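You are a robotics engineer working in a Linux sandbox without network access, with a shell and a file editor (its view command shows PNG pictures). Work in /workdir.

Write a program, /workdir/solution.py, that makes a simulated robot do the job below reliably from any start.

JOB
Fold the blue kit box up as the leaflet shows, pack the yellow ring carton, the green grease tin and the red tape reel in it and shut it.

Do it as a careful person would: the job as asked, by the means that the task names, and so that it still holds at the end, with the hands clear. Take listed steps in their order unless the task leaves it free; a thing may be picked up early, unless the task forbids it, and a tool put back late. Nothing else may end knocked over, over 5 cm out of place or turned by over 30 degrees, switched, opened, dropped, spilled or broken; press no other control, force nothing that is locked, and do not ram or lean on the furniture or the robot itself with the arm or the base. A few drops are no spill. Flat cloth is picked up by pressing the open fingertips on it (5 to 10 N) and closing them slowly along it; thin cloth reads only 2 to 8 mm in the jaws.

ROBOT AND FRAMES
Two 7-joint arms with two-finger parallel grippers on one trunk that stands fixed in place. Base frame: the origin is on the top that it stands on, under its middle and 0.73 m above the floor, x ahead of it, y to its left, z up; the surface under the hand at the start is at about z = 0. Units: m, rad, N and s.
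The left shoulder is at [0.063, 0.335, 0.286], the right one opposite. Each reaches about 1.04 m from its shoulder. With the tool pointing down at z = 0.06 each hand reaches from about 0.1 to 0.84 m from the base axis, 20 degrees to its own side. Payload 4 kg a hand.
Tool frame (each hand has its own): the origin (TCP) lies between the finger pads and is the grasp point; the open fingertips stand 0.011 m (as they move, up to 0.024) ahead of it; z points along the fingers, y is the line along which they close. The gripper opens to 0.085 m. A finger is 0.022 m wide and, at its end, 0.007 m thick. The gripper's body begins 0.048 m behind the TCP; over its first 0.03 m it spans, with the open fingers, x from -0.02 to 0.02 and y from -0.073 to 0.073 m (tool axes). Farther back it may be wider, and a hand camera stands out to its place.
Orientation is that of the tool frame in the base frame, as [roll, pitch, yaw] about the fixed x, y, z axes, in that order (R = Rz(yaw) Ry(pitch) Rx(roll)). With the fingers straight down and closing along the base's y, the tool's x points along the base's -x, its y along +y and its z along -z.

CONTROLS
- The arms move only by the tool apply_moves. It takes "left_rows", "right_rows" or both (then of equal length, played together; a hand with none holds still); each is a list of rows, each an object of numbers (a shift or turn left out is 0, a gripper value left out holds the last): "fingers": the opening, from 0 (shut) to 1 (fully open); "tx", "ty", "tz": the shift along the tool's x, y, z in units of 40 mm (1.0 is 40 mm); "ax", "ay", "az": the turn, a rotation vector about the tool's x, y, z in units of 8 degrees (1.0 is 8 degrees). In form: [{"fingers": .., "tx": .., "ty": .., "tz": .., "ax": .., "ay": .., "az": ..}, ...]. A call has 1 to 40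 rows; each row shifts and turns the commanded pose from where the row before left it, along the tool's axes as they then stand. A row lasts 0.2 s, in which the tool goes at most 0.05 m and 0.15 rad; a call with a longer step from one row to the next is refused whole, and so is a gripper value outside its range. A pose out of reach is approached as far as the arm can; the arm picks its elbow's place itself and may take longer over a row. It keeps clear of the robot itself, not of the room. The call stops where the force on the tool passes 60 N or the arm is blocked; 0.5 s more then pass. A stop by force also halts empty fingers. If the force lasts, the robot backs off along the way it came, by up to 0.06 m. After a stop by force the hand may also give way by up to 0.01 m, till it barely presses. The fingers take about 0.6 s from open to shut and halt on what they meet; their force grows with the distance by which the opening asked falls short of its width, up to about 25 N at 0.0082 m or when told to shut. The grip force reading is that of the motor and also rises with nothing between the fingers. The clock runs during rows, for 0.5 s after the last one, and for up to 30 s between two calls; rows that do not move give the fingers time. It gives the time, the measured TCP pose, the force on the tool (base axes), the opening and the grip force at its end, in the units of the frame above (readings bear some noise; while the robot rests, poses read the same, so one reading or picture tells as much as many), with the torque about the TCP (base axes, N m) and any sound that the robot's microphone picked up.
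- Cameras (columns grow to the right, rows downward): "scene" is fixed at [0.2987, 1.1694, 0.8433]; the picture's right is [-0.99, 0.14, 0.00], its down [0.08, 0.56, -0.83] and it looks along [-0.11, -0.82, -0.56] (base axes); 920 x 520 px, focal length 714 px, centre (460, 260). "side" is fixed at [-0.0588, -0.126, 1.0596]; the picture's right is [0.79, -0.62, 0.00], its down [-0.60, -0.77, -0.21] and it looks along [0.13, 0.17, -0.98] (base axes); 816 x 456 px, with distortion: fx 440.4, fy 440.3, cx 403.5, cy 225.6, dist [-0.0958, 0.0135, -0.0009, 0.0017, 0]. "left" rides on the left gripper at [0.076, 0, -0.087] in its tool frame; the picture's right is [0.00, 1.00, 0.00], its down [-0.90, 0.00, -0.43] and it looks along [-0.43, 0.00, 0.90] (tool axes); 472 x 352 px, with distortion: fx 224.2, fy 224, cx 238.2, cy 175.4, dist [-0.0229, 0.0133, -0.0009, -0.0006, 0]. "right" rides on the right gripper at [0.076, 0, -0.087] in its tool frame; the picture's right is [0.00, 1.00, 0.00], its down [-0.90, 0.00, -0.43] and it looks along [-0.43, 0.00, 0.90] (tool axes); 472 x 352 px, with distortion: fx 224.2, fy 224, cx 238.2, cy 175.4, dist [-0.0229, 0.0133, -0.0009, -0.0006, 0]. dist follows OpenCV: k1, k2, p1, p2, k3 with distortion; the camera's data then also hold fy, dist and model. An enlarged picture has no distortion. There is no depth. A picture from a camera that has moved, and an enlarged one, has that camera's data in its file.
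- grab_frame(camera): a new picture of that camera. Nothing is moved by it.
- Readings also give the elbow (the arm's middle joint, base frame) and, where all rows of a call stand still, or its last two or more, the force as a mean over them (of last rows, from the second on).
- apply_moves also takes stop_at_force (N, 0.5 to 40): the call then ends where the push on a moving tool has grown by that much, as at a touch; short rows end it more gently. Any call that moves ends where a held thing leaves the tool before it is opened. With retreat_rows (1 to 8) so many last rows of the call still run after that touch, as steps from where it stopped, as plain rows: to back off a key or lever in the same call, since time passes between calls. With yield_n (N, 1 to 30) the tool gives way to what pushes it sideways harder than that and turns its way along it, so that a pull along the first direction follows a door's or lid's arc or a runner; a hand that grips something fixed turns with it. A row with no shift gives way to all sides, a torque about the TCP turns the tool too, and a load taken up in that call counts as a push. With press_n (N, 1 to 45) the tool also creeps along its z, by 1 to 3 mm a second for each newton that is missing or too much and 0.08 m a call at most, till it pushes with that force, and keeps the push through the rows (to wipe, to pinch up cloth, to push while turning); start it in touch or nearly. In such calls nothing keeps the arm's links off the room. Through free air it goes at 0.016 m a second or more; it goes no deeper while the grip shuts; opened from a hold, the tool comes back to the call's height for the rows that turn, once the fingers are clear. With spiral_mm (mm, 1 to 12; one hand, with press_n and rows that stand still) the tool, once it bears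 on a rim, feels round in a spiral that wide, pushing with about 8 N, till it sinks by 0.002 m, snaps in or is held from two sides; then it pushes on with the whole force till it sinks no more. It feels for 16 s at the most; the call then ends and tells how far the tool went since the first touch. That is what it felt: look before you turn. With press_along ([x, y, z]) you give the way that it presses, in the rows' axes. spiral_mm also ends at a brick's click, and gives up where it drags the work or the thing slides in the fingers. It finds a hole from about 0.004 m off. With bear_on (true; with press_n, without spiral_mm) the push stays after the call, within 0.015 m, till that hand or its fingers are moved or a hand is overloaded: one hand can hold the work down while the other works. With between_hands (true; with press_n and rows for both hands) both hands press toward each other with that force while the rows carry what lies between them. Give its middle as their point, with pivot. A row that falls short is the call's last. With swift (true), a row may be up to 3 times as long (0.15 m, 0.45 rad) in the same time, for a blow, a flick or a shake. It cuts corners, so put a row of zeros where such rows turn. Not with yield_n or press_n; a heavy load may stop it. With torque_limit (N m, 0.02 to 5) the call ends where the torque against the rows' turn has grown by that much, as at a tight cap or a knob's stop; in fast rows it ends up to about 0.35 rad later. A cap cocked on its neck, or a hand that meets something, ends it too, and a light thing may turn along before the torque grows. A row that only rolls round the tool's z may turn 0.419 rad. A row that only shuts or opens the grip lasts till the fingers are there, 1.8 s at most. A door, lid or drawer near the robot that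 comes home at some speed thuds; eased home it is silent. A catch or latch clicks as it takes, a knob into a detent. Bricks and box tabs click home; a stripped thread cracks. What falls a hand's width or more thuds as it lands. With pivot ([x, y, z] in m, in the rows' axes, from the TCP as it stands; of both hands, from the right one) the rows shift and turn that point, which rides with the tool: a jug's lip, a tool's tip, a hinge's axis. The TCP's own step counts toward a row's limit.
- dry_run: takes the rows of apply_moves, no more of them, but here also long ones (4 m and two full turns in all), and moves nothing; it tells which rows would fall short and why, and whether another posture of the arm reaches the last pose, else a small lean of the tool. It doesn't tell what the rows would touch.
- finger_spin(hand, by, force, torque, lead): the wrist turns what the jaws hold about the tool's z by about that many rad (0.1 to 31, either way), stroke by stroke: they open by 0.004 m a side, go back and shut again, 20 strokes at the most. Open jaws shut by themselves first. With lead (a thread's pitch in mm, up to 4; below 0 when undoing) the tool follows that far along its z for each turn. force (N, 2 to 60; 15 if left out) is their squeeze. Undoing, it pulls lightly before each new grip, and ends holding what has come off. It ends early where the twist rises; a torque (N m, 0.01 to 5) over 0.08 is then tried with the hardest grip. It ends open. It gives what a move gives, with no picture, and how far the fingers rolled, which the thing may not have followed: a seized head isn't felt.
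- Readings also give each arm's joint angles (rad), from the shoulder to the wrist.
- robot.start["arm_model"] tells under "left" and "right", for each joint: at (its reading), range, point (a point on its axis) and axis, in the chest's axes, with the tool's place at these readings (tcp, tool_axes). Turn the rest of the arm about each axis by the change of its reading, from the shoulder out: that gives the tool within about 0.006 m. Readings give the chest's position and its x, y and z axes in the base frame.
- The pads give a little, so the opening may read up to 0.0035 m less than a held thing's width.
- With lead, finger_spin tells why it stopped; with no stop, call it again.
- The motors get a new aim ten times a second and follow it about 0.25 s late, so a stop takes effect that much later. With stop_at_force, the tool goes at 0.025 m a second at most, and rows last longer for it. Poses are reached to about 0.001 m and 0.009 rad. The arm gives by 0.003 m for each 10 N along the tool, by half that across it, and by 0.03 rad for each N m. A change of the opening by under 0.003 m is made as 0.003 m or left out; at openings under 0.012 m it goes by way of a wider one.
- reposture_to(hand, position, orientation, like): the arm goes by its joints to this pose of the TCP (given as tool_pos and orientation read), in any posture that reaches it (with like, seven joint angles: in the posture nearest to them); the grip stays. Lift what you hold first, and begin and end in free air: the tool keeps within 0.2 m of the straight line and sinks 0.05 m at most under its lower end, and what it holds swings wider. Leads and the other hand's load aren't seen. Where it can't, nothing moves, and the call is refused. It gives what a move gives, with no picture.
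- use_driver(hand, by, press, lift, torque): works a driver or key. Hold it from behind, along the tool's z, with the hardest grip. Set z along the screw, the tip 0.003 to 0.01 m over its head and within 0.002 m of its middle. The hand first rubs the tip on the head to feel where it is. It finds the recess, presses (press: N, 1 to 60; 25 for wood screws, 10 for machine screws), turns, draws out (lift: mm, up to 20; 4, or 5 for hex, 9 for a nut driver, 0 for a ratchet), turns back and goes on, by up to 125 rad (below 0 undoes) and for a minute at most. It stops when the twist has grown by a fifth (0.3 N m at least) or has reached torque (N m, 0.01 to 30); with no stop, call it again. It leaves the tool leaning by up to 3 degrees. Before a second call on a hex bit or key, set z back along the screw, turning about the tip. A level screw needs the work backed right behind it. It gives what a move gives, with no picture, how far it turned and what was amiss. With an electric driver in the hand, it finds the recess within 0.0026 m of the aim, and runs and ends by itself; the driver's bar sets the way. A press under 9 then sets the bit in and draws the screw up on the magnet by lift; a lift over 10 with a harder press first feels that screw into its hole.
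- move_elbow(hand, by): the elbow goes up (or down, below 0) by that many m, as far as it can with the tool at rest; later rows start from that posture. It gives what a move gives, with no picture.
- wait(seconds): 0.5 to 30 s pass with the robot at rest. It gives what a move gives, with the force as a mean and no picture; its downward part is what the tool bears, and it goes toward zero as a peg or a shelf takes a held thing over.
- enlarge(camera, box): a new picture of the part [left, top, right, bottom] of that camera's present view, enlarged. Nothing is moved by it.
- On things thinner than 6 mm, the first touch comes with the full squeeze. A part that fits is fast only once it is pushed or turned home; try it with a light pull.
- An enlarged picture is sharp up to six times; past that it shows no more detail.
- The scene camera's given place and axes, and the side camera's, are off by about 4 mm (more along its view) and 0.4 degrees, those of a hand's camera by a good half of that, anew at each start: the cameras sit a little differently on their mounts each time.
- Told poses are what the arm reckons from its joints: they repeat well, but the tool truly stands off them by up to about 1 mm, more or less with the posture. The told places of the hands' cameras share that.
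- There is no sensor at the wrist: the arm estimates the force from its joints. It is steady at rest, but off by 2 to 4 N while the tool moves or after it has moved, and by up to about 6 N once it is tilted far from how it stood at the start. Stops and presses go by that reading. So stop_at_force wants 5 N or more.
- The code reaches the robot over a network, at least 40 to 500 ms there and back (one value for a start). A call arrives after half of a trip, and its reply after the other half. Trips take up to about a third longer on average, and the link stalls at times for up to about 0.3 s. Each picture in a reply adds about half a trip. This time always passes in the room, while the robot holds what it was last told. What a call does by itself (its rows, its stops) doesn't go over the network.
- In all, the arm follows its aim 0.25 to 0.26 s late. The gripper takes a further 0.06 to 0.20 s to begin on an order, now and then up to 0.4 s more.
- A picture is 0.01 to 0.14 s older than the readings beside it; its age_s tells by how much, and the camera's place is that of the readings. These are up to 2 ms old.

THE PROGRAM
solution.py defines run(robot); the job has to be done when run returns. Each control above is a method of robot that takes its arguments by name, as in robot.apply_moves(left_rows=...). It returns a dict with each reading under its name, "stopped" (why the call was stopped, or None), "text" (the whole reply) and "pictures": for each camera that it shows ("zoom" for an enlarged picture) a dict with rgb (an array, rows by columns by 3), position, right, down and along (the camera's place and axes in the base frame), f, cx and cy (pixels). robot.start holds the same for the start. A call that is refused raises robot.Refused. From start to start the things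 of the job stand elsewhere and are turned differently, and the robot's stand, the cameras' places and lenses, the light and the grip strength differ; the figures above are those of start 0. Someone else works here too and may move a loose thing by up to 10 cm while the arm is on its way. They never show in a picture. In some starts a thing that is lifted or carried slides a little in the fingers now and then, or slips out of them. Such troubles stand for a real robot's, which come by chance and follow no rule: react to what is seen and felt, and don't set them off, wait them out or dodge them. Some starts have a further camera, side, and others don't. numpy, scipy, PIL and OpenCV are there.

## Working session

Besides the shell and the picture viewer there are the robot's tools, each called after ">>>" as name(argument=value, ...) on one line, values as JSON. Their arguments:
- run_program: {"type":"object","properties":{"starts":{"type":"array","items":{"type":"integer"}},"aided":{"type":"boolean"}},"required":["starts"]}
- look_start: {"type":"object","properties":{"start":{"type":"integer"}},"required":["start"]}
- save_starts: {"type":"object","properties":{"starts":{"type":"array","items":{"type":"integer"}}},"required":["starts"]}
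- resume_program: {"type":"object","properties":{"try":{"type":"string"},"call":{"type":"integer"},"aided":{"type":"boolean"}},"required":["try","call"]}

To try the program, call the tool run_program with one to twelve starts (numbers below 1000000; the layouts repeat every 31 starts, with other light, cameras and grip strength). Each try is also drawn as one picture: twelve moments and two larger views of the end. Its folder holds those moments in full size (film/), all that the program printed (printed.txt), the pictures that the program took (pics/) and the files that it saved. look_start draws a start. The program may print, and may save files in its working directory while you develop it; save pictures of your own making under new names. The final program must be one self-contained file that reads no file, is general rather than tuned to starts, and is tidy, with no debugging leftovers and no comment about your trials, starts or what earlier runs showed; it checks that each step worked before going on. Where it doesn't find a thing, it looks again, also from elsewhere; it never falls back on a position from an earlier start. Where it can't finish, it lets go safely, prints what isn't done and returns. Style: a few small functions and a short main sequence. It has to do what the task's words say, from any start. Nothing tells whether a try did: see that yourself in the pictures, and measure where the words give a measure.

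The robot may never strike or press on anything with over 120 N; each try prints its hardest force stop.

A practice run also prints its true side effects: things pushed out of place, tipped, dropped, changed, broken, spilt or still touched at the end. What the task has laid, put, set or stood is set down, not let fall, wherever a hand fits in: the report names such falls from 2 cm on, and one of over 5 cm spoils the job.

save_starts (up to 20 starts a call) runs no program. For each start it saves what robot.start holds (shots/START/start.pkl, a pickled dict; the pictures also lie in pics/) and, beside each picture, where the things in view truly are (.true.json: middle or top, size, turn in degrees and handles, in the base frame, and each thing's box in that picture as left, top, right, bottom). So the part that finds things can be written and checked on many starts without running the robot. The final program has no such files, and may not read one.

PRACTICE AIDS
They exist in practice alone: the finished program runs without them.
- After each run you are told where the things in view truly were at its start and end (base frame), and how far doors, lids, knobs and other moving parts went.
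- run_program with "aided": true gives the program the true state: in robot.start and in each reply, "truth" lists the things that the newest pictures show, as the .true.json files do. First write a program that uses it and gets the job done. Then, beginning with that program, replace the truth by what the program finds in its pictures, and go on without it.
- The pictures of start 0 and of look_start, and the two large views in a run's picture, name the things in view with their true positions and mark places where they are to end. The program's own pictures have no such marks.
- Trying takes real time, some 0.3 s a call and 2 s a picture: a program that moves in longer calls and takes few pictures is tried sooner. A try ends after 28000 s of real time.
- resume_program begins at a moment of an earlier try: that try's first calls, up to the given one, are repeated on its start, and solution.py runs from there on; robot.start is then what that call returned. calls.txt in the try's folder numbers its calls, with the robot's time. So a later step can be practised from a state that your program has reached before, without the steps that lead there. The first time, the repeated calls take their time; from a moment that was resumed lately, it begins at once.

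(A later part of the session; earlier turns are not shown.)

```bash
cd /workdir; wc -l src/*.py; cat src/c_motion.py
```

```text
   328 src/a_geom.py
   479 src/b_vision.py
   523 src/c_motion.py
   431 src/d_jobs.py
    25 src/dev.py
   380 src/e_main.py
  2166 total


# ---------------------------------------------------------------- moving the arms

FAST, ROW_TIME = 45, 0.2
Step = namedtuple("Step", "poses widths speed")


def blend(a, b, share):
    """The pose that lies this share of the way from a to b."""
    pose = shift(*(a[:3, 3] + share * (b[:3, 3] - a[:3, 3])))
    twist = Rotation.from_matrix(a[:3, :3].T @ b[:3, :3]).as_rotvec()
    pose[:3, :3] = a[:3, :3] @ Rotation.from_rotvec(share * twist).as_matrix()
    return pose


def apart(a, b):
    """Distance and angle between two poses."""
    return length(a[:3, 3] - b[:3, 3]), np.degrees(Rotation.from_matrix(a[:3, :3].T @ b[:3, :3]).magnitude())


class Arms:
    """The robot's two arms, with the poses and openings that they were last told."""

    def __init__(self, robot):
        self.robot, self.readings, self.clicks = robot, robot.start, 0
        self.pose = {side: self.measured(side) for side in HANDS}
        self.width = {side: min(self.opening(side), OPEN) for side in HANDS}

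    def call(self, control, **arguments):
        reply = getattr(self.robot, control)(**arguments)
        self.clicks += "".join(re.findall(r"heard: .*", reply["text"])).count("click")
        self.readings = {**self.readings, **reply}
        return reply

    def reading(self, side, name):
        return np.array(self.readings[f"{HANDS[side]}_{name}"])

    def opening(self, side):
        return 1000 * float(self.reading(side, "opening"))

    def measured(self, side):
        pose = shift(*1000 * self.reading(side, "tool_pos"))
        pose[:3, :3] = Rotation.from_euler("xyz", self.reading(side, "orientation")).as_matrix()
        return pose

    def balls(self, side):
        tool = self.measured(side)[None]
        middles, radii = arm_balls(tool, self.opening(side), side, joints(tool, side))
        return middles[0], radii

    def rows_for(self, steps):
        """The steps cut up into rows short enough for their speed."""
        rows, poses, widths = [], self.pose, self.width
        for step in steps:
            ahead, wider = {**poses, **step.poses}, {**widths, **step.widths}
            spans = np.array([apart(poses[side], ahead[side]) for side in HANDS]) / (step.speed, 8)
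            count = max(1, int(np.ceil(spans.max() - 1e-6)))
            rows += [Step({side: blend(poses[side], ahead[side], share) for side in HANDS},
                          {side: widths[side] + share * (wider[side] - widths[side]) for side in HANDS},
                          step.speed) for share in np.arange(1, count + 1) / count]
            poses, widths = ahead, wider
        return rows

    def order(self, row, side):
        move = inverse(self.pose[side]) @ row.poses[side]
        twist = np.degrees(Rotation.from_matrix(move[:3, :3]).as_rotvec())
        order = dict(zip(("tx", "ty", "tz", "ax", "ay", "az"), np.r_[move[:3, 3] / 40, twist / 8].tolist()))
        order["fingers"] = float(np.clip(row.widths[side] / OPEN, 0, 1))
        self.pose[side], self.width[side] = row.poses[side], row.widths[side]
        return order

    def play(self, steps, carrying=False, **limits):
        """Go through the steps. Card that leaves the fingers counts only while carrying."""
        self.pose, self.width = dict(self.pose), dict(self.width)
        rows = self.rows_for(steps)
        while rows:
            orders = {name + "_rows": [self.order(row, side) for row in rows[:40]]
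                      for side, name in HANDS.items()}
            stopped = self.call("apply_moves", **orders, **limits)["stopped"]
            if not stopped:
                rows = rows[40:]
                continue
            self.pose = {side: self.measured(side) for side in HANDS}
            row = re.search(r"row (\d+)", stopped)
            if carrying or "left the tool" not in stopped:
                self.width = {side: width if carrying or width <= 12 else self.opening(side)
                              for side, width in self.width.items()}
                raise Trouble(stopped)
            rows = self.rows_for(rows[int(row.group(1)) if row else 40:])

    def raise_elbow(self, side, pose):
        """Take up this pose, close to the present one, with the elbow straight up."""
        azimuth, stoop, bend, twist, nod, roll = np.radians(joints(pose, side)).tolist()
        try:
            self.call("reposture_to", hand=HANDS[side], position=(pose[:3, 3] / 1000).tolist(),
                      orientation=Rotation.from_matrix(pose[:3, :3]).as_euler("xyz").tolist(),
                      like=[-side * azimuth, stoop, 0.0, bend, side * twist, nod, side * roll])
            self.pose[side] = pose
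        except self.robot.Refused:
            self.call("move_elbow", hand=HANDS[side], by=0.2)

    def fell_short(self, tolerance):
        """Whether a hand is not where it was sent. The robot then goes on from where it is."""
        short = [side for side in HANDS if np.max(np.multiply(apart(self.pose[side], self.measured(side)), (1, 2)))
                 > tolerance]
        if short:
            self.call("wait", seconds=0.5)
            self.pose = {**self.pose, **{side: self.measured(side) for side in short}}
        return bool(short)

    def settle(self):
        """In free air: make up for rows that fell short and for an elbow that has wandered."""
        goals = dict(self.pose)
        if self.fell_short(4):
            self.play([Step(goals, {}, FAST)])
        for side, goal in goals.items():
            if length(1000 * self.reading(side, "elbow") - elbow_place(joints(goal, side), side)) > 45:
                self.raise_elbow(side, goal)

    def cruise(self, steps, carrying):
        """Go a long way through free air, in pieces, since the elbows wander as the arms move."""
        for piece in np.array_split(np.arange(len(steps)), len(steps) // 11 + 1):
            self.play([steps[i] for i in piece], carrying)
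            self.settle()

    def get_ready(self):
        self.play([Step({side: shift(z=max(0, 320 - pose[2, 3])) @ pose
                         for side, pose in self.pose.items()}, {}, FAST)])
        for side in HANDS:
            angles = joints(self.pose[side], side)
            angles[5] = np.clip(side * np.degrees(self.reading(side, "joint angles")[6]), -130, 130)
            self.raise_elbow(side, tool_pose(angles, side))


# ---------------------------------------------------------------- what the robot knows

TABLE_MIDDLE = 250, 0, 0


class World:
    """The arms, the room, the box (x, y, yaw and hinge angles) and the items, as last seen."""

    def __init__(self, robot):
        self.robot, self.arms = robot, Arms(robot)
        self.mounts = {camera: shift() for camera in robot.start["pictures"]}
        self.fixed_cameras = [camera for camera in self.mounts if camera not in HANDS.values()]
        self.box = np.r_[TABLE_MIDDLE, np.zeros(len(HINGES))]
        self.items, self.packed, self.tries, self.locked, self.lid_home = {}, [], Counter(), False, False
        self.room, self.worker, self.held, self.sought, self.idle_force = None, LEFT, None, None, None

    @property
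    def frame(self):
        return place(*self.box[:3])

    @property
    def angles(self):
        return dict(zip(HINGES, self.box[3:]))

    def expect(self, angles, frame=None):
        self.box = with_angles(self.box, angles)
        if frame is not None:
            self.box[:3] = spot_of(frame)

    def put(self, name, pose):
        self.items[name] = spot_of(inverse(self.frame) @ pose if name in self.packed else pose)

    def item_pose(self, name):
        """An item's pose in the room. Packed items are kept in the box's frame."""
        pose = place(*self.items[name][:3])
        return self.frame @ shift(z=CARD) @ pose if name in self.packed else pose

    def picture(self, camera, reply=None):
        reply = reply or self.arms.call("grab_frame", camera=camera)
        balls = tuple(map(np.concatenate, zip(*map(self.arms.balls, HANDS))))
        return Picture(camera, reply["pictures"][camera], self.mounts[camera], balls)

    def pictures(self, cameras=HANDS.values()):
        return [self.picture(camera) for camera in cameras]


# ---------------------------------------------------------------- planning

WORKER, HELPER = 1, -1
HOVER, NEAR, COMFORT, FREE_WAY = 75, 9, 15, None
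Leg = namedtuple("Leg", "role blocks poses width speed pause force_limit", defaults=[ROW_TIME, None])
Job = namedtuple("Job", "name ranges legs taste held card", defaults=[None, None])
Job.__doc__ = """Work for one or both hands, with the ranges of what is free to choose about it.

legs(p) lists the moves in the box's frame, each with the blocks that it has to clear, and
between them the checks to make. taste(p) is the cost of straying from the easiest way, held
names an item that is moved, and card holds points through which the card swings."""
ELBOW_PLAY = np.r_[np.zeros(HAND_BALLS + 2), 10, 20, 30, 48, 38, 25, 15]


def room_slack(world, tool, side, angles, balls):
    """What the joints, the room and the table top leave to spare; the elbow likes more than the rest."""
    middles, radii = balls
    gaps = world.room.gap(middles) - radii - ELBOW_PLAY - 10
    return [joint_slack(tool, side, angles), gaps.min(-1), 0.4 * gaps[..., HAND_BALLS + 4:].min(-1),
            (middles[..., FINGER_BALLS:, 2] - radii[FINGER_BALLS:]).min(-1) - 10]


def tracks(legs):
    """For each role its poses, openings and blocks, and which of them holds at each moment."""
    legs = [leg for leg in legs if isinstance(leg, Leg)]
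    roles = np.concatenate([[leg.role] * leg.poses.shape[1] for leg in legs])
    count = max(len(leg.poses) for leg in legs)
    result = {}
    for role in sorted(set(roles), reverse=True):
        own = [leg for leg in legs if leg.role == role]
        result[role] = SimpleNamespace(
            poses=np.concatenate([np.broadcast_to(leg.poses, (count, *leg.poses.shape[1:])) for leg in own], 1),
            widths=np.concatenate([np.broadcast_to(leg.width, leg.poses.shape[1]) for leg in own]),
            blocks=[leg.blocks for leg in own for _ in range(leg.poses.shape[1])],
            at=np.maximum(np.cumsum(roles == role) - 1, 0))
    return result


def key_moments(legs, count=9):
    """A few moments that lie far apart and so stand for the whole job, and how many it has."""
    ends = np.hstack([apply(track.poses[0, track.at], np.array([(0, 0, 20), (0, 0, -200)])).reshape(-1, 6)
                      for track in tracks(legs).values()])
    moments = [0]
    for _ in range(count - 1):
        moments.append(length(ends[:, None] - ends[moments]).min(1).argmax())
    return sorted(set(moments)), len(ends)


def job_slack(world, job, p, moments=slice(None)):
    """What each candidate leaves to spare: in general, round each loose item, and its way there."""
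    slack, way, balls = [], 0, []
    loose = {name: 999 for name in world.items if name not in world.packed and name != job.held}
    for role, track in tracks(job.legs(p)).items():
        side = p.side * role
        own, back = np.unique(track.at[moments], return_inverse=True)
        tool = p.frame @ track.poses[:, own]
        angles = joints(tool, side)
        middles, radii = arm_balls(tool, track.widths[own], side, angles)
        hand = middles[..., :HAND_BALLS, :], radii[:HAND_BALLS]
        in_box = apply(inverse(p.frame), hand[0])
        slack += [spare.min(-1) for spare in room_slack(world, tool, side, angles, (middles, radii))]
        slack += [200 - np.ptp(angles[..., 5], axis=-1),
                  2 * np.min([gap_to_blocks(in_box[:, i], hand[1], track.blocks[k])
                              for i, k in enumerate(own)], 0) - 2]
        for name in loose:
            gap = gap_to_blocks(*hand, [item_block(name, world.item_pose(name))]).min(-1)
            loose[name] = np.minimum(loose[name], gap - 6)
        now = np.where(side > 0, *(joints(world.arms.pose[s], s) for s in HANDS))
        way = way + abs(angles[:, 0] - now).max(-1)
        balls.append((middles[:, back], radii))
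    if len(balls) == 2:
        slack.append(gap_between(*balls).min(-1) - 4)
    if job.card is not None:
        card = apply(p.frame[:, 0], job.card)
        slack.append(world.room.gap(card).min(-1) - 6 + 0 * way)
        for name in loose:
            loose[name] = np.minimum(loose[name], gap_to_blocks(card, 0, [item_block(name, world.item_pose(name))]) - 3)
    return slack, loose, way


NEAR_BY = {"dx": (-300, 300), "dy": (-350, 350), "dyaw": (-70, 70), "bow_x": (-80, 80), "bow_y": (-80, 80)}
ANYWHERE = {"dx": (-450, 450), "dy": (-800, 800), "dyaw": (-180, 180)}
WINDING = {"bow_x": (-250, 250), "bow_y": (-250, 250), "bow_yaw": (-90, 90)}


def box_way(world, p, shares):
    """Frames of the box on its way from where it is to the place in p."""
    return place(*(start + shares * getattr(p, "d" + name) + 4 * shares * (1 - shares) * getattr(p, "bow_" + name, 0)
                   for name, start in zip(("x", "y", "yaw"), world.box)))


def way_slack(world, p):
    """What the box leaves to spare on its way, if p tells one: in general, and round each loose item."""
    outline, stations = box_points(world.angles, 60), 19 if hasattr(p, "bow_yaw") else 7 if hasattr(p, "bow_x") else 2
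    points = apply(box_way(world, p, np.linspace(0, 1, stations)), outline)
    slack = []
    for gap in (world.room.floor_gap(points).min(-1) - 5,
                world.room.gap(points[..., outline[:, 2] > 8, :]).min(-1, initial=99) - 10):
        slack += [gap[:, -1], (gap - np.minimum(gap[:, :1] - 20, 0)).min(-1) + 5]
    loose = {}
    for name in set(world.items) - set(world.packed):
        gap = gap_to_blocks(points * (1, 1, 0), 0, [item_block(name, world.item_pose(name))]) - 20
        loose[name] = (gap[:, 1:] - np.clip(gap[:, :1], -20, 0)).min(-1) + 3
    return slack, loose


def unease(slack, loose):
    """The cost of having so little to spare."""
    slack = np.array(slack)
    return ((4 * np.maximum(-slack, 0) + 0.3 * np.maximum(COMFORT - slack, 0)).sum(0)
            + sum(20 * (gap < 0) + 0.3 * np.clip(10 - gap, 0, 60) for gap in loose.values()))


def way_length(p):
    bow = np.hypot(getattr(p, "bow_x", 0), getattr(p, "bow_y", 0)) + abs(getattr(p, "bow_yaw", 0))
    return np.ravel(0.01 * np.hypot(p.dx, p.dy) + 0.03 * (abs(p.dyaw) + bow))


def judge(world, job, p, moments=slice(None)):
    """Cost and least slack of each candidate, and the slack round each loose item."""
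    moving = hasattr(p, "dx")
    p.frame = box_way(world, p, 1.0) if moving else world.frame[None, None]
    slack, loose, way = job_slack(world, job, p, moments)
    cost = np.ravel(job.taste(p)) + 0.012 * way
    if moving:
        more, swept = way_slack(world, p)
        slack += more
        loose = {name: np.minimum(gap, loose.get(name, 999)) for name, gap in swept.items()}
        cost = cost + way_length(p)
    return cost + unease(slack, loose), np.min(slack, 0), loose


def winding_way(world, target):
    """The best way for the box to a far place, turning either way round."""
    dx, dy, dyaw = (value.item() for value in (target.dx, target.dy, target.dyaw))
    ranges = {"dx": [dx], "dy": [dy], "dyaw": [dyaw, dyaw - 360 * np.sign(dyaw)], **WINDING}
    return one(search(lambda p: unease(*way_slack(world, p)) + way_length(p), ranges, islands=32)[0])


def plan(world, job, places=None, effort=1):
    """The best way to do a job, where the box is or at one of these places; None if there is none.

    The search looks at a few moments only, and takes in more where its result fails at them."""
    ranges = {"side": [LEFT, RIGHT], **job.ranges, **(places or {})}
    typical = one(SimpleNamespace(**{name: max(values) for name, values in ranges.items()}))
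    typical.frame = world.frame
    (moments, count), guess = key_moments(job.legs(typical)), None
    for _ in range(4):
        best, cost = search(lambda p: judge(world, job, p, moments)[0], ranges,
                            islands=16 * effort, rounds=18 + 6 * effort, guess=guess)
        choice, guess = one(best), vars(best)
        if judge(world, job, choice)[0] < cost + 4 or cost > 60:
            break
        moments.append(max(range(count), key=lambda moment: judge(world, job, choice, [*moments, moment])[0]))
    if places is ANYWHERE:
        vars(choice).update(vars(winding_way(world, choice)))
    (choice.cost,), (choice.slack,), loose = judge(world, job, choice)
    choice.in_the_way = [name for name, gap in loose.items() if gap < 0]
    return choice if choice.slack > -2 else None


def route(world, goals, widths):
    """Steps that take the hands to their goals clear of everything; None if none are found."""
    arms = world.arms
    ends = {side: (joints(arms.pose[side], side), joints(goals.get(side, arms.pose[side]), side))
            for side in HANDS}
    blocks = [Block(block.into @ inverse(world.frame), *block[1:]) for block in standing(world.angles)]
    blocks += [item_block(name, world.item_pose(name)) for name in world.items if name != world.held]
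    blocks.append(Block(shift(), np.array([2000, 2000, CARD]), 0))
    reach = {"pace": (-1, 1), **{f"{name} {bow} {joint}": (-size, size) for name in HANDS.values()
                                 for bow in (1, 2) for joint, size in enumerate((50, 40, 40, 30, 40, 60))}}

    def way(p, side, shares):
        start, end = ends[side]
        bows = [np.stack([getattr(p, f"{HANDS[side]} {bow} {j}") for j in range(6)], -1) for bow in (1, 2)]
        s, paced = shares[:, None], (shares + side * p.pace * shares * (1 - shares))[..., None]
        return start + paced * (end - start) + 6.75 * s * (1 - s) * ((1 - s) * bows[0] + s * bows[1])

    def shortfall(p, shares):
        slack, balls = [], []
        for side in HANDS:
            angles = way(p, side, shares)
            tool = tool_pose(angles, side)
            balls.append(arm_balls(tool, max(arms.width[side], widths.get(side, 0)), side, angles))
            load = 22 * (bool(world.held) and side == world.worker) * (np.arange(HAND_BALLS) < 4)
            in_joints, in_room, at_elbow, above_table = room_slack(world, tool, side, angles, balls[-1])
            slack += [in_joints + 20, in_room, at_elbow + 8, above_table]
            slack.append(gap_to_blocks(balls[-1][0][..., :HAND_BALLS, :], balls[-1][1][:HAND_BALLS] + load, blocks))
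        slack = np.array(slack + [gap_between(*balls)])
        wanted = np.minimum(slack[..., :1] + 100 * shares, slack[..., -1:] + 100 * (1 - shares))
        least = np.minimum(np.minimum(slack[..., :1], slack[..., -1:]) - 3, 8)
        return np.maximum(np.minimum(wanted, 22) - slack, 0).max(-1).sum(0), (least - slack).max((0, 2))

    def cost(p):
        uneasy, short = shortfall(p, np.linspace(0, 1, 17))
        if world.held:
            heights = tool_pose(way(p, world.worker, np.linspace(0, 1, 9)), world.worker)[..., 2, 3]
            uneasy += 0.4 * np.maximum(heights - 120, 0).mean(-1)
        return uneasy + 5 * np.maximum(short, 0) + 0.03 * sum(abs(v[:, 0]) for v in vars(p).values())

    straight = dict.fromkeys(reach, 0.0)
    choice = one(SimpleNamespace(**straight))
    for effort in (4, 8, 16, None):
        if cost(choice)[0] < 3 or effort != 4 and shortfall(choice, np.linspace(0, 1, 60))[1][0] <= 1:
            break
        if not effort:
            return None
        choice = one(search(cost, reach, effort, rounds=14 + effort, size=32, guess=straight)[0])
    fine = np.linspace(0, 1, 121)
    poses = {side: tool_pose(way(choice, side, fine)[0], side) for side in HANDS}
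    rows = np.cumsum([0] + [1e-6 + max(np.max(np.divide(apart(*poses[side][i:i + 2]), (FAST - 4, 7.2)))
                                       for side in HANDS) for i in range(len(fine) - 1)])
    shares = np.interp(np.linspace(0, rows[-1], int(rows[-1]) + 2)[1:], rows, fine)
    poses = {side: tool_pose(way(choice, side, shares)[0], side) for side in HANDS}
    return [Step({side: poses[side][i] for side in HANDS}, widths, FAST) for i in range(len(shares))]


def travel(world, goals, widths):
    """Go to the goals, if need be after standing back. A hand that holds an item keeps its grip."""
    world.arms.fell_short(4)
    goals = {**world.arms.pose, **goals}
    widths = {side: width for side, width in widths.items() if not (world.held and side == world.worker)}
    for _ in range(4):
        steps = route(world, goals, widths)
        if steps:
            return world.arms.cruise(steps, bool(world.held))
        stand_back(world)
    raise Trouble("no free way for the arms")


def stand_back(world):
    """Take the hands to places where they are high and well apart."""
    job = view_job(world, lambda tools: sum(0.1 * tool[:, 2, 3] + 0.05 * np.minimum(side * tool[:, 1, 3], 330)
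                                            - 20 * tool[:, 2, 2] for side, tool in tools.items()))
    choice = plan(world, job)
    steps = choice and route(world, starts(world, job, choice)[0], {})
    world.arms.cruise(steps or [], bool(world.held))


def free_hand(p, role):
    """A hand anywhere above the table, by the values of FREE_HAND."""
    x, y, z, yaw, lean, sway = (getattr(p, f"{name}{role}") for name in FREE_HAND)
    return inverse(p.frame) @ shift(x, y, z) @ turn(Z, yaw) @ aim(0, lean, sway)


FREE_HAND = {"x": (-100, 750), "y": (-750, 750), "z": (90, 380), "yaw": (-200, 200),
             "lean": (-45, 30), "sway": (-25, 25)}


def free_ranges(*roles):
    return {f"{name}{role}": span for role in roles for name, span in FREE_HAND.items()}


def in_view(tool, points, reach):
    """How well, from 0 to 1, the hand's camera sees each point above its fingers."""
    x, y, z = np.moveaxis(apply(inverse(tool @ HAND_CAMERA), points), -1, 0)
    outside = np.max([abs(x) - 0.9 * z, y - 0.2 * z, -y - 0.68 * z, length(np.stack([x, y, z], -1)) - reach], 0)
    return 1 / (1 + np.maximum(outside, 0) / 40)


def view_job(world, worth):
    """Both hands go where their cameras see most; worth rates their poses in the room. A held item stays low."""
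    def taste(p):
        tools = {side: (p.frame @ free_hand(p, side))[:, 0] for side in HANDS}
        return 0.2 * bool(world.held) * tools[world.worker][:, Z, 3] - worth(tools)

    blocks = [Block(into, half + 25, 0) for into, half, _ in standing(world.angles)]
    return Job("look round", {"side": [LEFT], **free_ranges(WORKER, HELPER)},
               lambda p: [Leg(role, blocks, free_hand(p, role), OPEN, FAST) for role in (WORKER, HELPER)], taste)


def starts(world, job, choice):
    """The poses and openings with which the hands begin a job."""
    hands = {int(choice.side[0, 0]) * role: track for role, track in tracks(job.legs(choice)).items()}
    return ({side: world.frame @ track.poses[0, 0] for side, track in hands.items()},
            {side: track.widths[0] for side, track in hands.items()})


def look_from(world, worth):
    job = view_job(world, worth)
    choice = plan(world, job)
    if choice:
        with suppress(Trouble):
            travel(world, *starts(world, job, choice))
    return world.pictures()


def find_blank(world, seen):
    """Find the flat blank, and by it how the hand cameras really sit. Tells whether that is sure."""
    guess = rough_place(seen, np.r_[TABLE_MIDDLE, world.box[3:]], 550, 200)
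    flipped = spot_of(place(*guess[:3]) @ shift(y=138) @ turn(Z, 180))
    close = [picture for picture in seen if picture.camera in HANDS.values()]
    fit = max((fit_box(close, rough_place(seen, np.r_[spot, guess[3:]], 50, 15))
               for spot in (guess[:3], flipped, world.box[:3])), key=lambda fit: fit.share)
    world.box[:3] = fit.values[:3] if fit.share > 0.3 else guess[:3]
    if len(close) < 8:
        return False
    values, mounts = fit_borders(close, world.box, np.r_[20, 20, 5, np.full(len(HINGES), 0.01)], list(HANDS.values()))
    _, found = agreement(close, values)
    sure = found.sum() > max(0.7 * len(found), 300)
    if sure:
        world.box, world.mounts = values, {**world.mounts, **mounts}
    return sure


def survey_worth(world, tools, earlier, hints, blank_reach):
    """The worth of the hands' poses for seeing unknown table, these hints and the blank from new sides."""
    def best_view(points, reach):
        return np.max([in_view(tool, points, reach) for tool in tools.values()], 0)

    cells = world.room.unknown(world.frame[:3, 3], 600 if blank_reach else 1000)
    views = sum(in_view(tool, cells, 750) == 1 for poses in earlier for tool in poses.values())
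    value = (best_view(cells, 750) * 0.5 ** (1 + 2 * views)).sum(-1) + 25 * best_view(hints, 330).sum(-1)
    outline = apply(world.frame, box_points(world.angles, 90))
    for side, tool in tools.items():
        value += 40 * bool(blank_reach) * in_view(tool, outline, blank_reach).mean(-1)
        value -= 12 * sum(tool[:, :2, 0] @ poses[side][:2, 0] for poses in earlier)
    return value + 0.1 * np.minimum(tools[LEFT][:, 1, 3] - tools[RIGHT][:, 1, 3], 300)


def survey(world):
    """Look round until the table is mapped and the blank and the items are found."""
    seen = fresh = [world.picture(camera, world.robot.start) for camera in world.mounts]
    world.arms.get_ready()
    doubts, earlier, sure = dict.fromkeys(ITEMS, np.inf), [], False
    for count in range(12):
        for name in ITEMS:
            for sighting in sightings(fresh, name)[:1]:
                if sighting.doubt < doubts[name]:
                    world.items[name], doubts[name] = sighting[:3], sighting.doubt
        sure = sure or find_blank(world, seen[-16:])
        world.room = Room(seen, world.frame, world.items.values())
        if sure and max(doubts.values()) < 8:
            break
        hints = np.reshape([(*world.items[name][:2], 0) for name in world.items if doubts[name] > 8], (-1, 3))
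        fresh = look_from(world, partial(survey_worth, world, earlier=earlier, hints=hints,
                                         blank_reach=0 if sure else 450 - 40 * (count % 3)))
        fresh += world.pictures(world.fixed_cameras)
        seen, earlier = seen + fresh, earlier + [dict(world.arms.pose)]
    missing = ["kit box"] * (not sure) + [name for name in ITEMS if name not in world.items]
    if missing:
        raise Trouble("could not find the " + ", the ".join(missing))
```

```bash
cd /workdir; cat src/e_main.py
```

```text
# ---------------------------------------------------------------- checking

MOST_YIELD = 24
HINGE_GROUPS = [ROLLED, ["back wall", "lid"], *([name] for name in SIDES + EARS + WINGS + ["lid flap"])]


def locate_box(world, pictures, guess=None, unsure=(), hinges=False):
    """Bring the box up to date, and with hinges also those of them that don't look as expected."""
    guess, only_lid = world.box if guess is None else guess, hinges and world.tries["shut the lid"]
    fit = fit_lid(pictures, guess) if only_lid else fit_box(pictures, guess, unsure)
    for group in HINGE_GROUPS * (hinges and not only_lid):
        handled = any(world.tries[f"fold the {name}"] for name in (group[0], PANELS[group[0]].parent))
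        amiss = any(fit.misses[name] > max(fit.hits[name], 6) for name in carried_by(group))
        if handled and amiss and fit.share > 0.3:
            other = fit_box(pictures, rough_angles(pictures, fit.values, group), group)
            fit = other if other.share > fit.share + 0.01 else fit
    if fit.share > 0.6:
        world.box = fit.values
        return fit


def locate_item(world, pictures, name, reach=130):
    """Bring an item up to date from the surest sighting within reach of where it was."""
    pose = world.item_pose(name)
    for seen in sightings(pictures, name):
        distance = length(pose[:2, 3] - seen[:2])
        if distance < reach and seen.doubt < (11 if distance < 20 and reach < 50 else 5):
            old_yaw = bearing(pose[0, 0], pose[1, 0])
            pose = place(seen.x, seen.y, old_yaw + wrap(2 * (seen.yaw - old_yaw)) / 2 * (not ITEMS[name].round))
            world.put(name, pose)
            return True
    return False


def look_at(world, points, reach=400):
    """Pictures of these points from new places."""
    old = dict(world.arms.pose)

    def worth(tools):
        return sum(30 * in_view(tool, points, reach).mean(-1) - 4 * tool[:, :2, 0] @ old[side][:2, 0]
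                   for side, tool in tools.items())

    return look_from(world, worth)


def run_over(world, name):
    """Whether the box now lies where an item was last seen, and so must have pushed it."""
    points = apply(world.frame, box_points(world.angles, 120))
    footprint = cv2.convexHull(np.float32(points[points[:, Z] < ITEM_HEIGHT, :2]))
    return cv2.pointPolygonTest(footprint, tuple(world.item_pose(name)[:2, 3]), True) > -10


def observe(world, expected=(), moved_to=None):
    """See what has become of the box, from other places too if the first look does not tell."""
    world.expect(dict(expected), moved_to)
    pictures, wanted = world.pictures(), carried_by(list(expected)[:1] or ["base"])
    for reach in (130, 220, 350, 600):
        fit = locate_box(world, pictures, None, expected, True)
        if not fit:
            guess = rough_place(pictures + world.pictures(world.fixed_cameras), world.box, reach, reach / 3)
            fit = locate_box(world, pictures, guess, expected, True)
        if fit and (sum(fit.hits[name] for name in wanted) >= 8 or reach > 300):
            for name in set(world.items) - set(world.packed) - {world.held}:
                if not locate_item(world, pictures, name) and run_over(world, name):
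                    find_item(world, name)
            return
        points = box_points(world.angles, 120, wanted if fit else PANELS)
        pictures = look_at(world, apply(world.frame if fit else place(*guess[:3]), points))
    raise Trouble("the box is not to be seen")


def look_afresh(world):
    """A glance tells where the hands may go; then they look at the whole box from new places."""
    locate_box(world, world.pictures(), hinges=True)
    look_at(world, apply(world.frame, box_points(world.angles, 120)))
    observe(world)


def find_item(world, name):
    """Look for an item round where it was, and then farther afield."""
    for attempt in range(6):
        ring = lifted(COMPASS[::4] * (90 + 60 * max(attempt - 2, 0)) + world.item_pose(name)[:2, 3], 0)
        pictures = look_at(world, ring, 380 + 40 * attempt) if attempt else world.pictures()
        pictures += world.pictures(world.fixed_cameras * (attempt > 0))
        if locate_item(world, pictures, name, 160 + 200 * attempt):
            x, y, yaw = spot_of(inverse(world.frame) @ world.item_pose(name))
            if name not in world.packed and (abs(np.array([x, y])) < 70).all():
                world.packed.append(name)
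                world.items[name] = x, y, yaw
            return
    raise Trouble(f"the {name} is not to be seen")


def still_there(world, frame):
    if not locate_box(world, world.pictures()):
        raise Trouble("the box is not as it was")
    distance, angle = apart(np.reshape(frame, (4, 4)), world.frame)
    if distance > 15 or angle > 5:
        raise Trouble("the box has moved")


def item_still_there(world, name):
    world.sought = name
    if not locate_item(world, world.pictures([HANDS[world.worker]]), name, 22):
        raise Trouble(f"the {name} is not where it was")


def push_on(world, role, via, way, force, stiffness):
    """Go by these shifts in the box's frame, then on along way until the hand meets this force.

    Returns how far along way the hand was sent, and how far of that it gave way."""
    arms, side, axes = world.arms, world.worker * role, world.frame[:3, :3]
    start, depth, way = arms.pose[side], force / stiffness, axes @ way
    world.idle_force = arms.reading(side, "ft_force")
    steps = [Step({side: shift(*axes @ point) @ start}, {}, 6) for point in via]
    for tries_left in range(5, -1, -1):
        arms.play(steps + [Step({side: shift(*axes @ via[-1] + depth * way) @ start}, {}, 6)] * 2)
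        steps, met = [], (world.idle_force - arms.reading(side, "ft_force")) @ way
        yielded = (arms.pose[side] - arms.measured(side))[:3, 3] @ way
        if met > (0.9 if tries_left else 0.6) * force or yielded > MOST_YIELD - 2:
            return depth, yielded
        depth += np.clip((force - met) * yielded / met, 1.5, min(MOST_YIELD - yielded, 6)) if met > 5 else 4
    raise Trouble("the card gives no resistance")


def bear_down(world, role, force):
    push_on(world, role, [(0, 0, CARD - NEAR)], (0, 0, -1), force, 5.5)


def catch_edge(world, hinge, choice):
    """Run the pad along the table against a flat panel's edge, which also shows where that is.

    An arm that pushes toward its own shoulder tends to rise, so it is aimed a little down."""
    out, on_table = np.array([cos(hinge[2]), sin(hinge[2]), 0]), np.array([0, 0, -NEAR - 1.8])
    reach = (inverse(world.frame) @ (world.arms.pose[world.worker] - shoulder(world.worker)))[:2, 3]
    way = (0, 0, -max(0.2 * reach @ out[:2] / length(reach), -0.05)) - out
    depth, yielded = push_on(world, WORKER, [on_table, on_table - NEAR * out], way, 14, 2.4)
    beyond = np.clip(depth - yielded - 1, -5, 10)
    world.expect({}, world.frame @ shift(*-beyond * out))
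    choice.squeeze, choice.sink = depth - beyond, 1.8 - depth * way[Z]


def note_give(world, choice):
    """How far the card has pushed the worker up, so that the next legs can make up for it."""
    arms = world.arms
    choice.sink = np.clip((arms.measured(world.worker) - arms.pose[world.worker])[Z, 3], 0, 10)


def edge_is_held(world, hinge):
    push = world.arms.reading(world.worker, "ft_force") - world.idle_force
    if push @ world.frame[:3, :3] @ (cos(hinge[2]), sin(hinge[2]), 0) < 3.5:
        raise Trouble("the edge has slipped off the pad")


def box_is_held(world):
    if (world.arms.reading(world.worker, "ft_force") - world.idle_force)[Z] < 3:
        raise Trouble("the box has slid from under the finger")


def lid_follows(world):
    world.lid_home = False
    if world.arms.reading(world.worker, "ft_force")[Z] > 20:
        raise Trouble("the lid does not go down")


def lid_stays(world):
    world.lid_home = True
    world.expect(dict(zip(LID, (87, 93, 86))))
    look_afresh(world)


def in_fingers(world, name):
    return -5.5 < world.arms.opening(world.worker) - ITEMS[name].width < 8


def take_hold(world, name):
    if not in_fingers(world, name):
        raise Trouble(f"the {name} is not in the fingers")
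    world.held = name


def put_down(world, name, pose, packing):
    take_hold(world, name)
    world.held = None
    world.packed += [name] * packing
    world.put(name, world.frame @ pose)


def item_in_place(world, name):
    pictures = world.pictures()
    locate_box(world, pictures)
    if not locate_item(world, pictures, name, 30):
        pose = world.item_pose(name)
        world.packed = [other for other in world.packed if other != name]
        world.put(name, pose)
        raise Trouble(f"the {name} is not where it was put")
    world.sought = None


# ---------------------------------------------------------------- doing the work

CONTENT, MOVING, PATIENCE, MOST_TROUBLE = 22, 8, 8, 20


def perform(world, job, choice):
    """Go through a job's legs. After each check they are laid out anew by what it showed."""
    arms, side = world.arms, int(choice.side[0, 0])
    world.worker = side
    world.tries[job.name] += 1
    travel(world, *starts(world, job, choice))
    legs, steps = job.legs(choice), []
    for index in range(len(legs)):
        leg = legs[index]
        if isinstance(leg, Leg) and leg.speed is not FREE_WAY:
            hand, poses = side * leg.role, world.frame @ leg.poses[0]
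            own = [Step({hand: pose}, {hand: width}, leg.speed)
                   for pose, width in zip(poses, np.broadcast_to(leg.width, len(poses)))]
            if leg.force_limit:
                arms.play(steps, carrying=bool(world.held))
                arms.play(own, carrying=bool(world.held), stop_at_force=leg.force_limit)
            steps = [] if leg.force_limit else steps + own + own[-1:] * round(leg.pause / ROW_TIME)
            continue
        arms.play(steps, carrying=bool(world.held))
        arms.fell_short(35)
        steps = []
        if isinstance(leg, Leg):
            travel(world, {side * leg.role: world.frame @ leg.poses[0, 0]}, {})
        else:
            leg(world)
            choice.frame = world.frame[None, None]
            legs = job.legs(choice)


def options(world, jobs, effort, dead_ends):
    """Jobs with ways to do them, the best first, here or at places that are not known as dead ends."""
    def shunning(job):
        return job._replace(taste=lambda p: job.taste(p) + 30 * sum(
            length(p.frame[..., :2, 3] - spot) < 70 for spot in dead_ends))

    found = [(job, plan(world, job, effort=effort)) for job in jobs]
    if not any(choice and choice.cost < CONTENT for _, choice in found):
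        found += [(job, plan(world, shunning(job), NEAR_BY, effort + 1)) for job in jobs]
    if effort > 1 and not any(choice and choice.cost < 2 * CONTENT for _, choice in found):
        found += [(job, plan(world, shunning(job), ANYWHERE, effort + 2)) for job in jobs]
    return sorted((option for option in found if option[1]),
                  key=lambda option: option[1].cost + MOVING * hasattr(option[1], "dx"))


def first_step(world, job, choice):
    """What has to be moved, if anything, before a job can be done in the chosen way."""
    if not choice:
        return aside_job(world, job.held, world.frame[None])
    if choice.in_the_way:
        return aside_job(world, choice.in_the_way[0], np.array([world.frame, choice.frame[0, 0]]))
    return carry_job(world, choice) if hasattr(choice, "dx") else None


def arrange(world, jobs):
    """One of the jobs and a way to do it, after moving the box or an item where that is needed."""
    dead_ends, hand_over = [], [(jobs[0], None)] * bool(jobs[0].held and not world.held)
    for effort in (1, 1, 2, 2, 3, 3, 4, 4):
        for job, choice in (options(world, jobs, effort, dead_ends) + hand_over)[:effort]:
            first = first_step(world, job, choice)
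            if not first:
                return job, choice
            way = plan(world, first, effort=effort + 1)
            if way and not way.in_the_way:
                perform(world, first, way)
                break
            if hasattr(choice, "dx") and effort > 1:
                dead_ends.append(choice.frame[0, 0, :2, 3])
    raise Trouble(f"no way was found to {jobs[0].name}")


def let_go(world):
    """Let go of the card and take both hands up, the worker first."""
    arms = world.arms
    if world.held and not in_fingers(world, world.held):
        world.put(world.held, arms.pose[world.worker])
        world.held = None
    for side in (world.worker, -world.worker):
        pose, width = arms.pose[side], arms.width[side]
        if side == world.worker and not world.held:
            width = min(max(width, arms.opening(side)) + 8, OPEN)
        with suppress(Trouble):
            arms.play([Step({}, {side: width}, FAST)] * 2
                      + [Step({side: shift(z=max(0, HOVER + 10 - pose[2, 3])) @ pose}, {}, 15)])


def recover(world):
    """After trouble: let go and look afresh."""
    let_go(world)
    look_afresh(world)
    if world.sought and not world.held:
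        find_item(world, world.sought)
        world.sought = None


def lid_height(angles):
    return WALL_LENGTH * sin(angles["back wall"]) + LID_LENGTH * sin(angles["back wall"] + angles["lid"])


def walls_locked(world):
    """Whether the front wall stands rolled over, and both its tabs were heard or it was pressed again."""
    wall, top, inner = (world.angles[name] for name in ROLLED)
    heard = world.arms.clicks >= 2 or world.tries["fold the front wall"] > 2
    world.locked = world.locked or wall > 75 and top + inner > 150 and heard
    return world.locked


def lid_shut(world):
    """Whether the lid was felt to go all the way down, and is seen to have stayed there."""
    return world.lid_home and world.angles["back wall"] + world.angles["lid"] > 174


def next_jobs(world):
    """The jobs that may come next in the leaflet's order, going by how the box now stands."""
    def short(names, angle):
        return [name for name in names if angles[name] < angle - 4 * min(world.tries[f"fold the {name}"], 3)]

    angles = world.angles
    if world.held:
        return [aside_job(world, world.held, world.frame[None])]
    if not walls_locked(world):
        return ([flap_job(world, name) for name in short(SIDES, 84)]
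                or [ear_job(world, name) for name in short(EARS, 78)] or [front_job(world)])
    if lid_height(angles) < 48 and angles["lid"] < 45:
        return ([flap_job(world, name) for name in short(WINGS, 82)]
                or [flap_job(world, name) for name in short(["lid flap"], 40)] or [lift_job(world)])
    return ([pack_job(world, name) for name in ITEMS if name not in world.packed][:1]
            or ([] if lid_shut(world) else [close_job(world)]))


def work(world):
    """Do one job after another until none is left."""
    troubled, jobs = False, next_jobs(world)
    while world.tries["get past trouble"] < MOST_TROUBLE:
        try:
            if troubled:
                recover(world)
            troubled, jobs = False, next_jobs(world)
            if not jobs:
                return
            if world.tries[jobs[0].name] >= PATIENCE:
                break
            perform(world, *arrange(world, jobs))
        except Trouble as trouble:
            print("Trouble:", str(trouble)[:110])
            world.tries["get past trouble"] += 1
            troubled = True
    raise Trouble(f"could not {jobs[0].name}")


def give_up(world, reason):
    """Lower what is still held until it bears on something, let go, and tell what is left."""
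    arms, side = world.arms, world.worker
    if world.held:
        with suppress(Trouble):
            arms.play([Step({side: shift(z=22 - arms.pose[side][Z, 3]) @ arms.pose[side]}, {}, 5)],
                      carrying=True, stop_at_force=12)
        world.held = None
    let_go(world)
    left = (["folding the box"] * (not walls_locked(world))
            + [f"packing the {name}" for name in ITEMS if name not in world.packed]
            + ["shutting the lid"] * (not lid_shut(world)))
    print(f"Gave up ({reason}). Not done: {', '.join(left)}.")


def run(robot):
    world = World(robot)
    try:
        survey(world)
        work(world)
    except (Trouble, robot.Refused) as reason:
        return give_up(world, reason)
    with suppress(Trouble):
        stand_back(world)
    print("The box is folded, packed and shut.")
```

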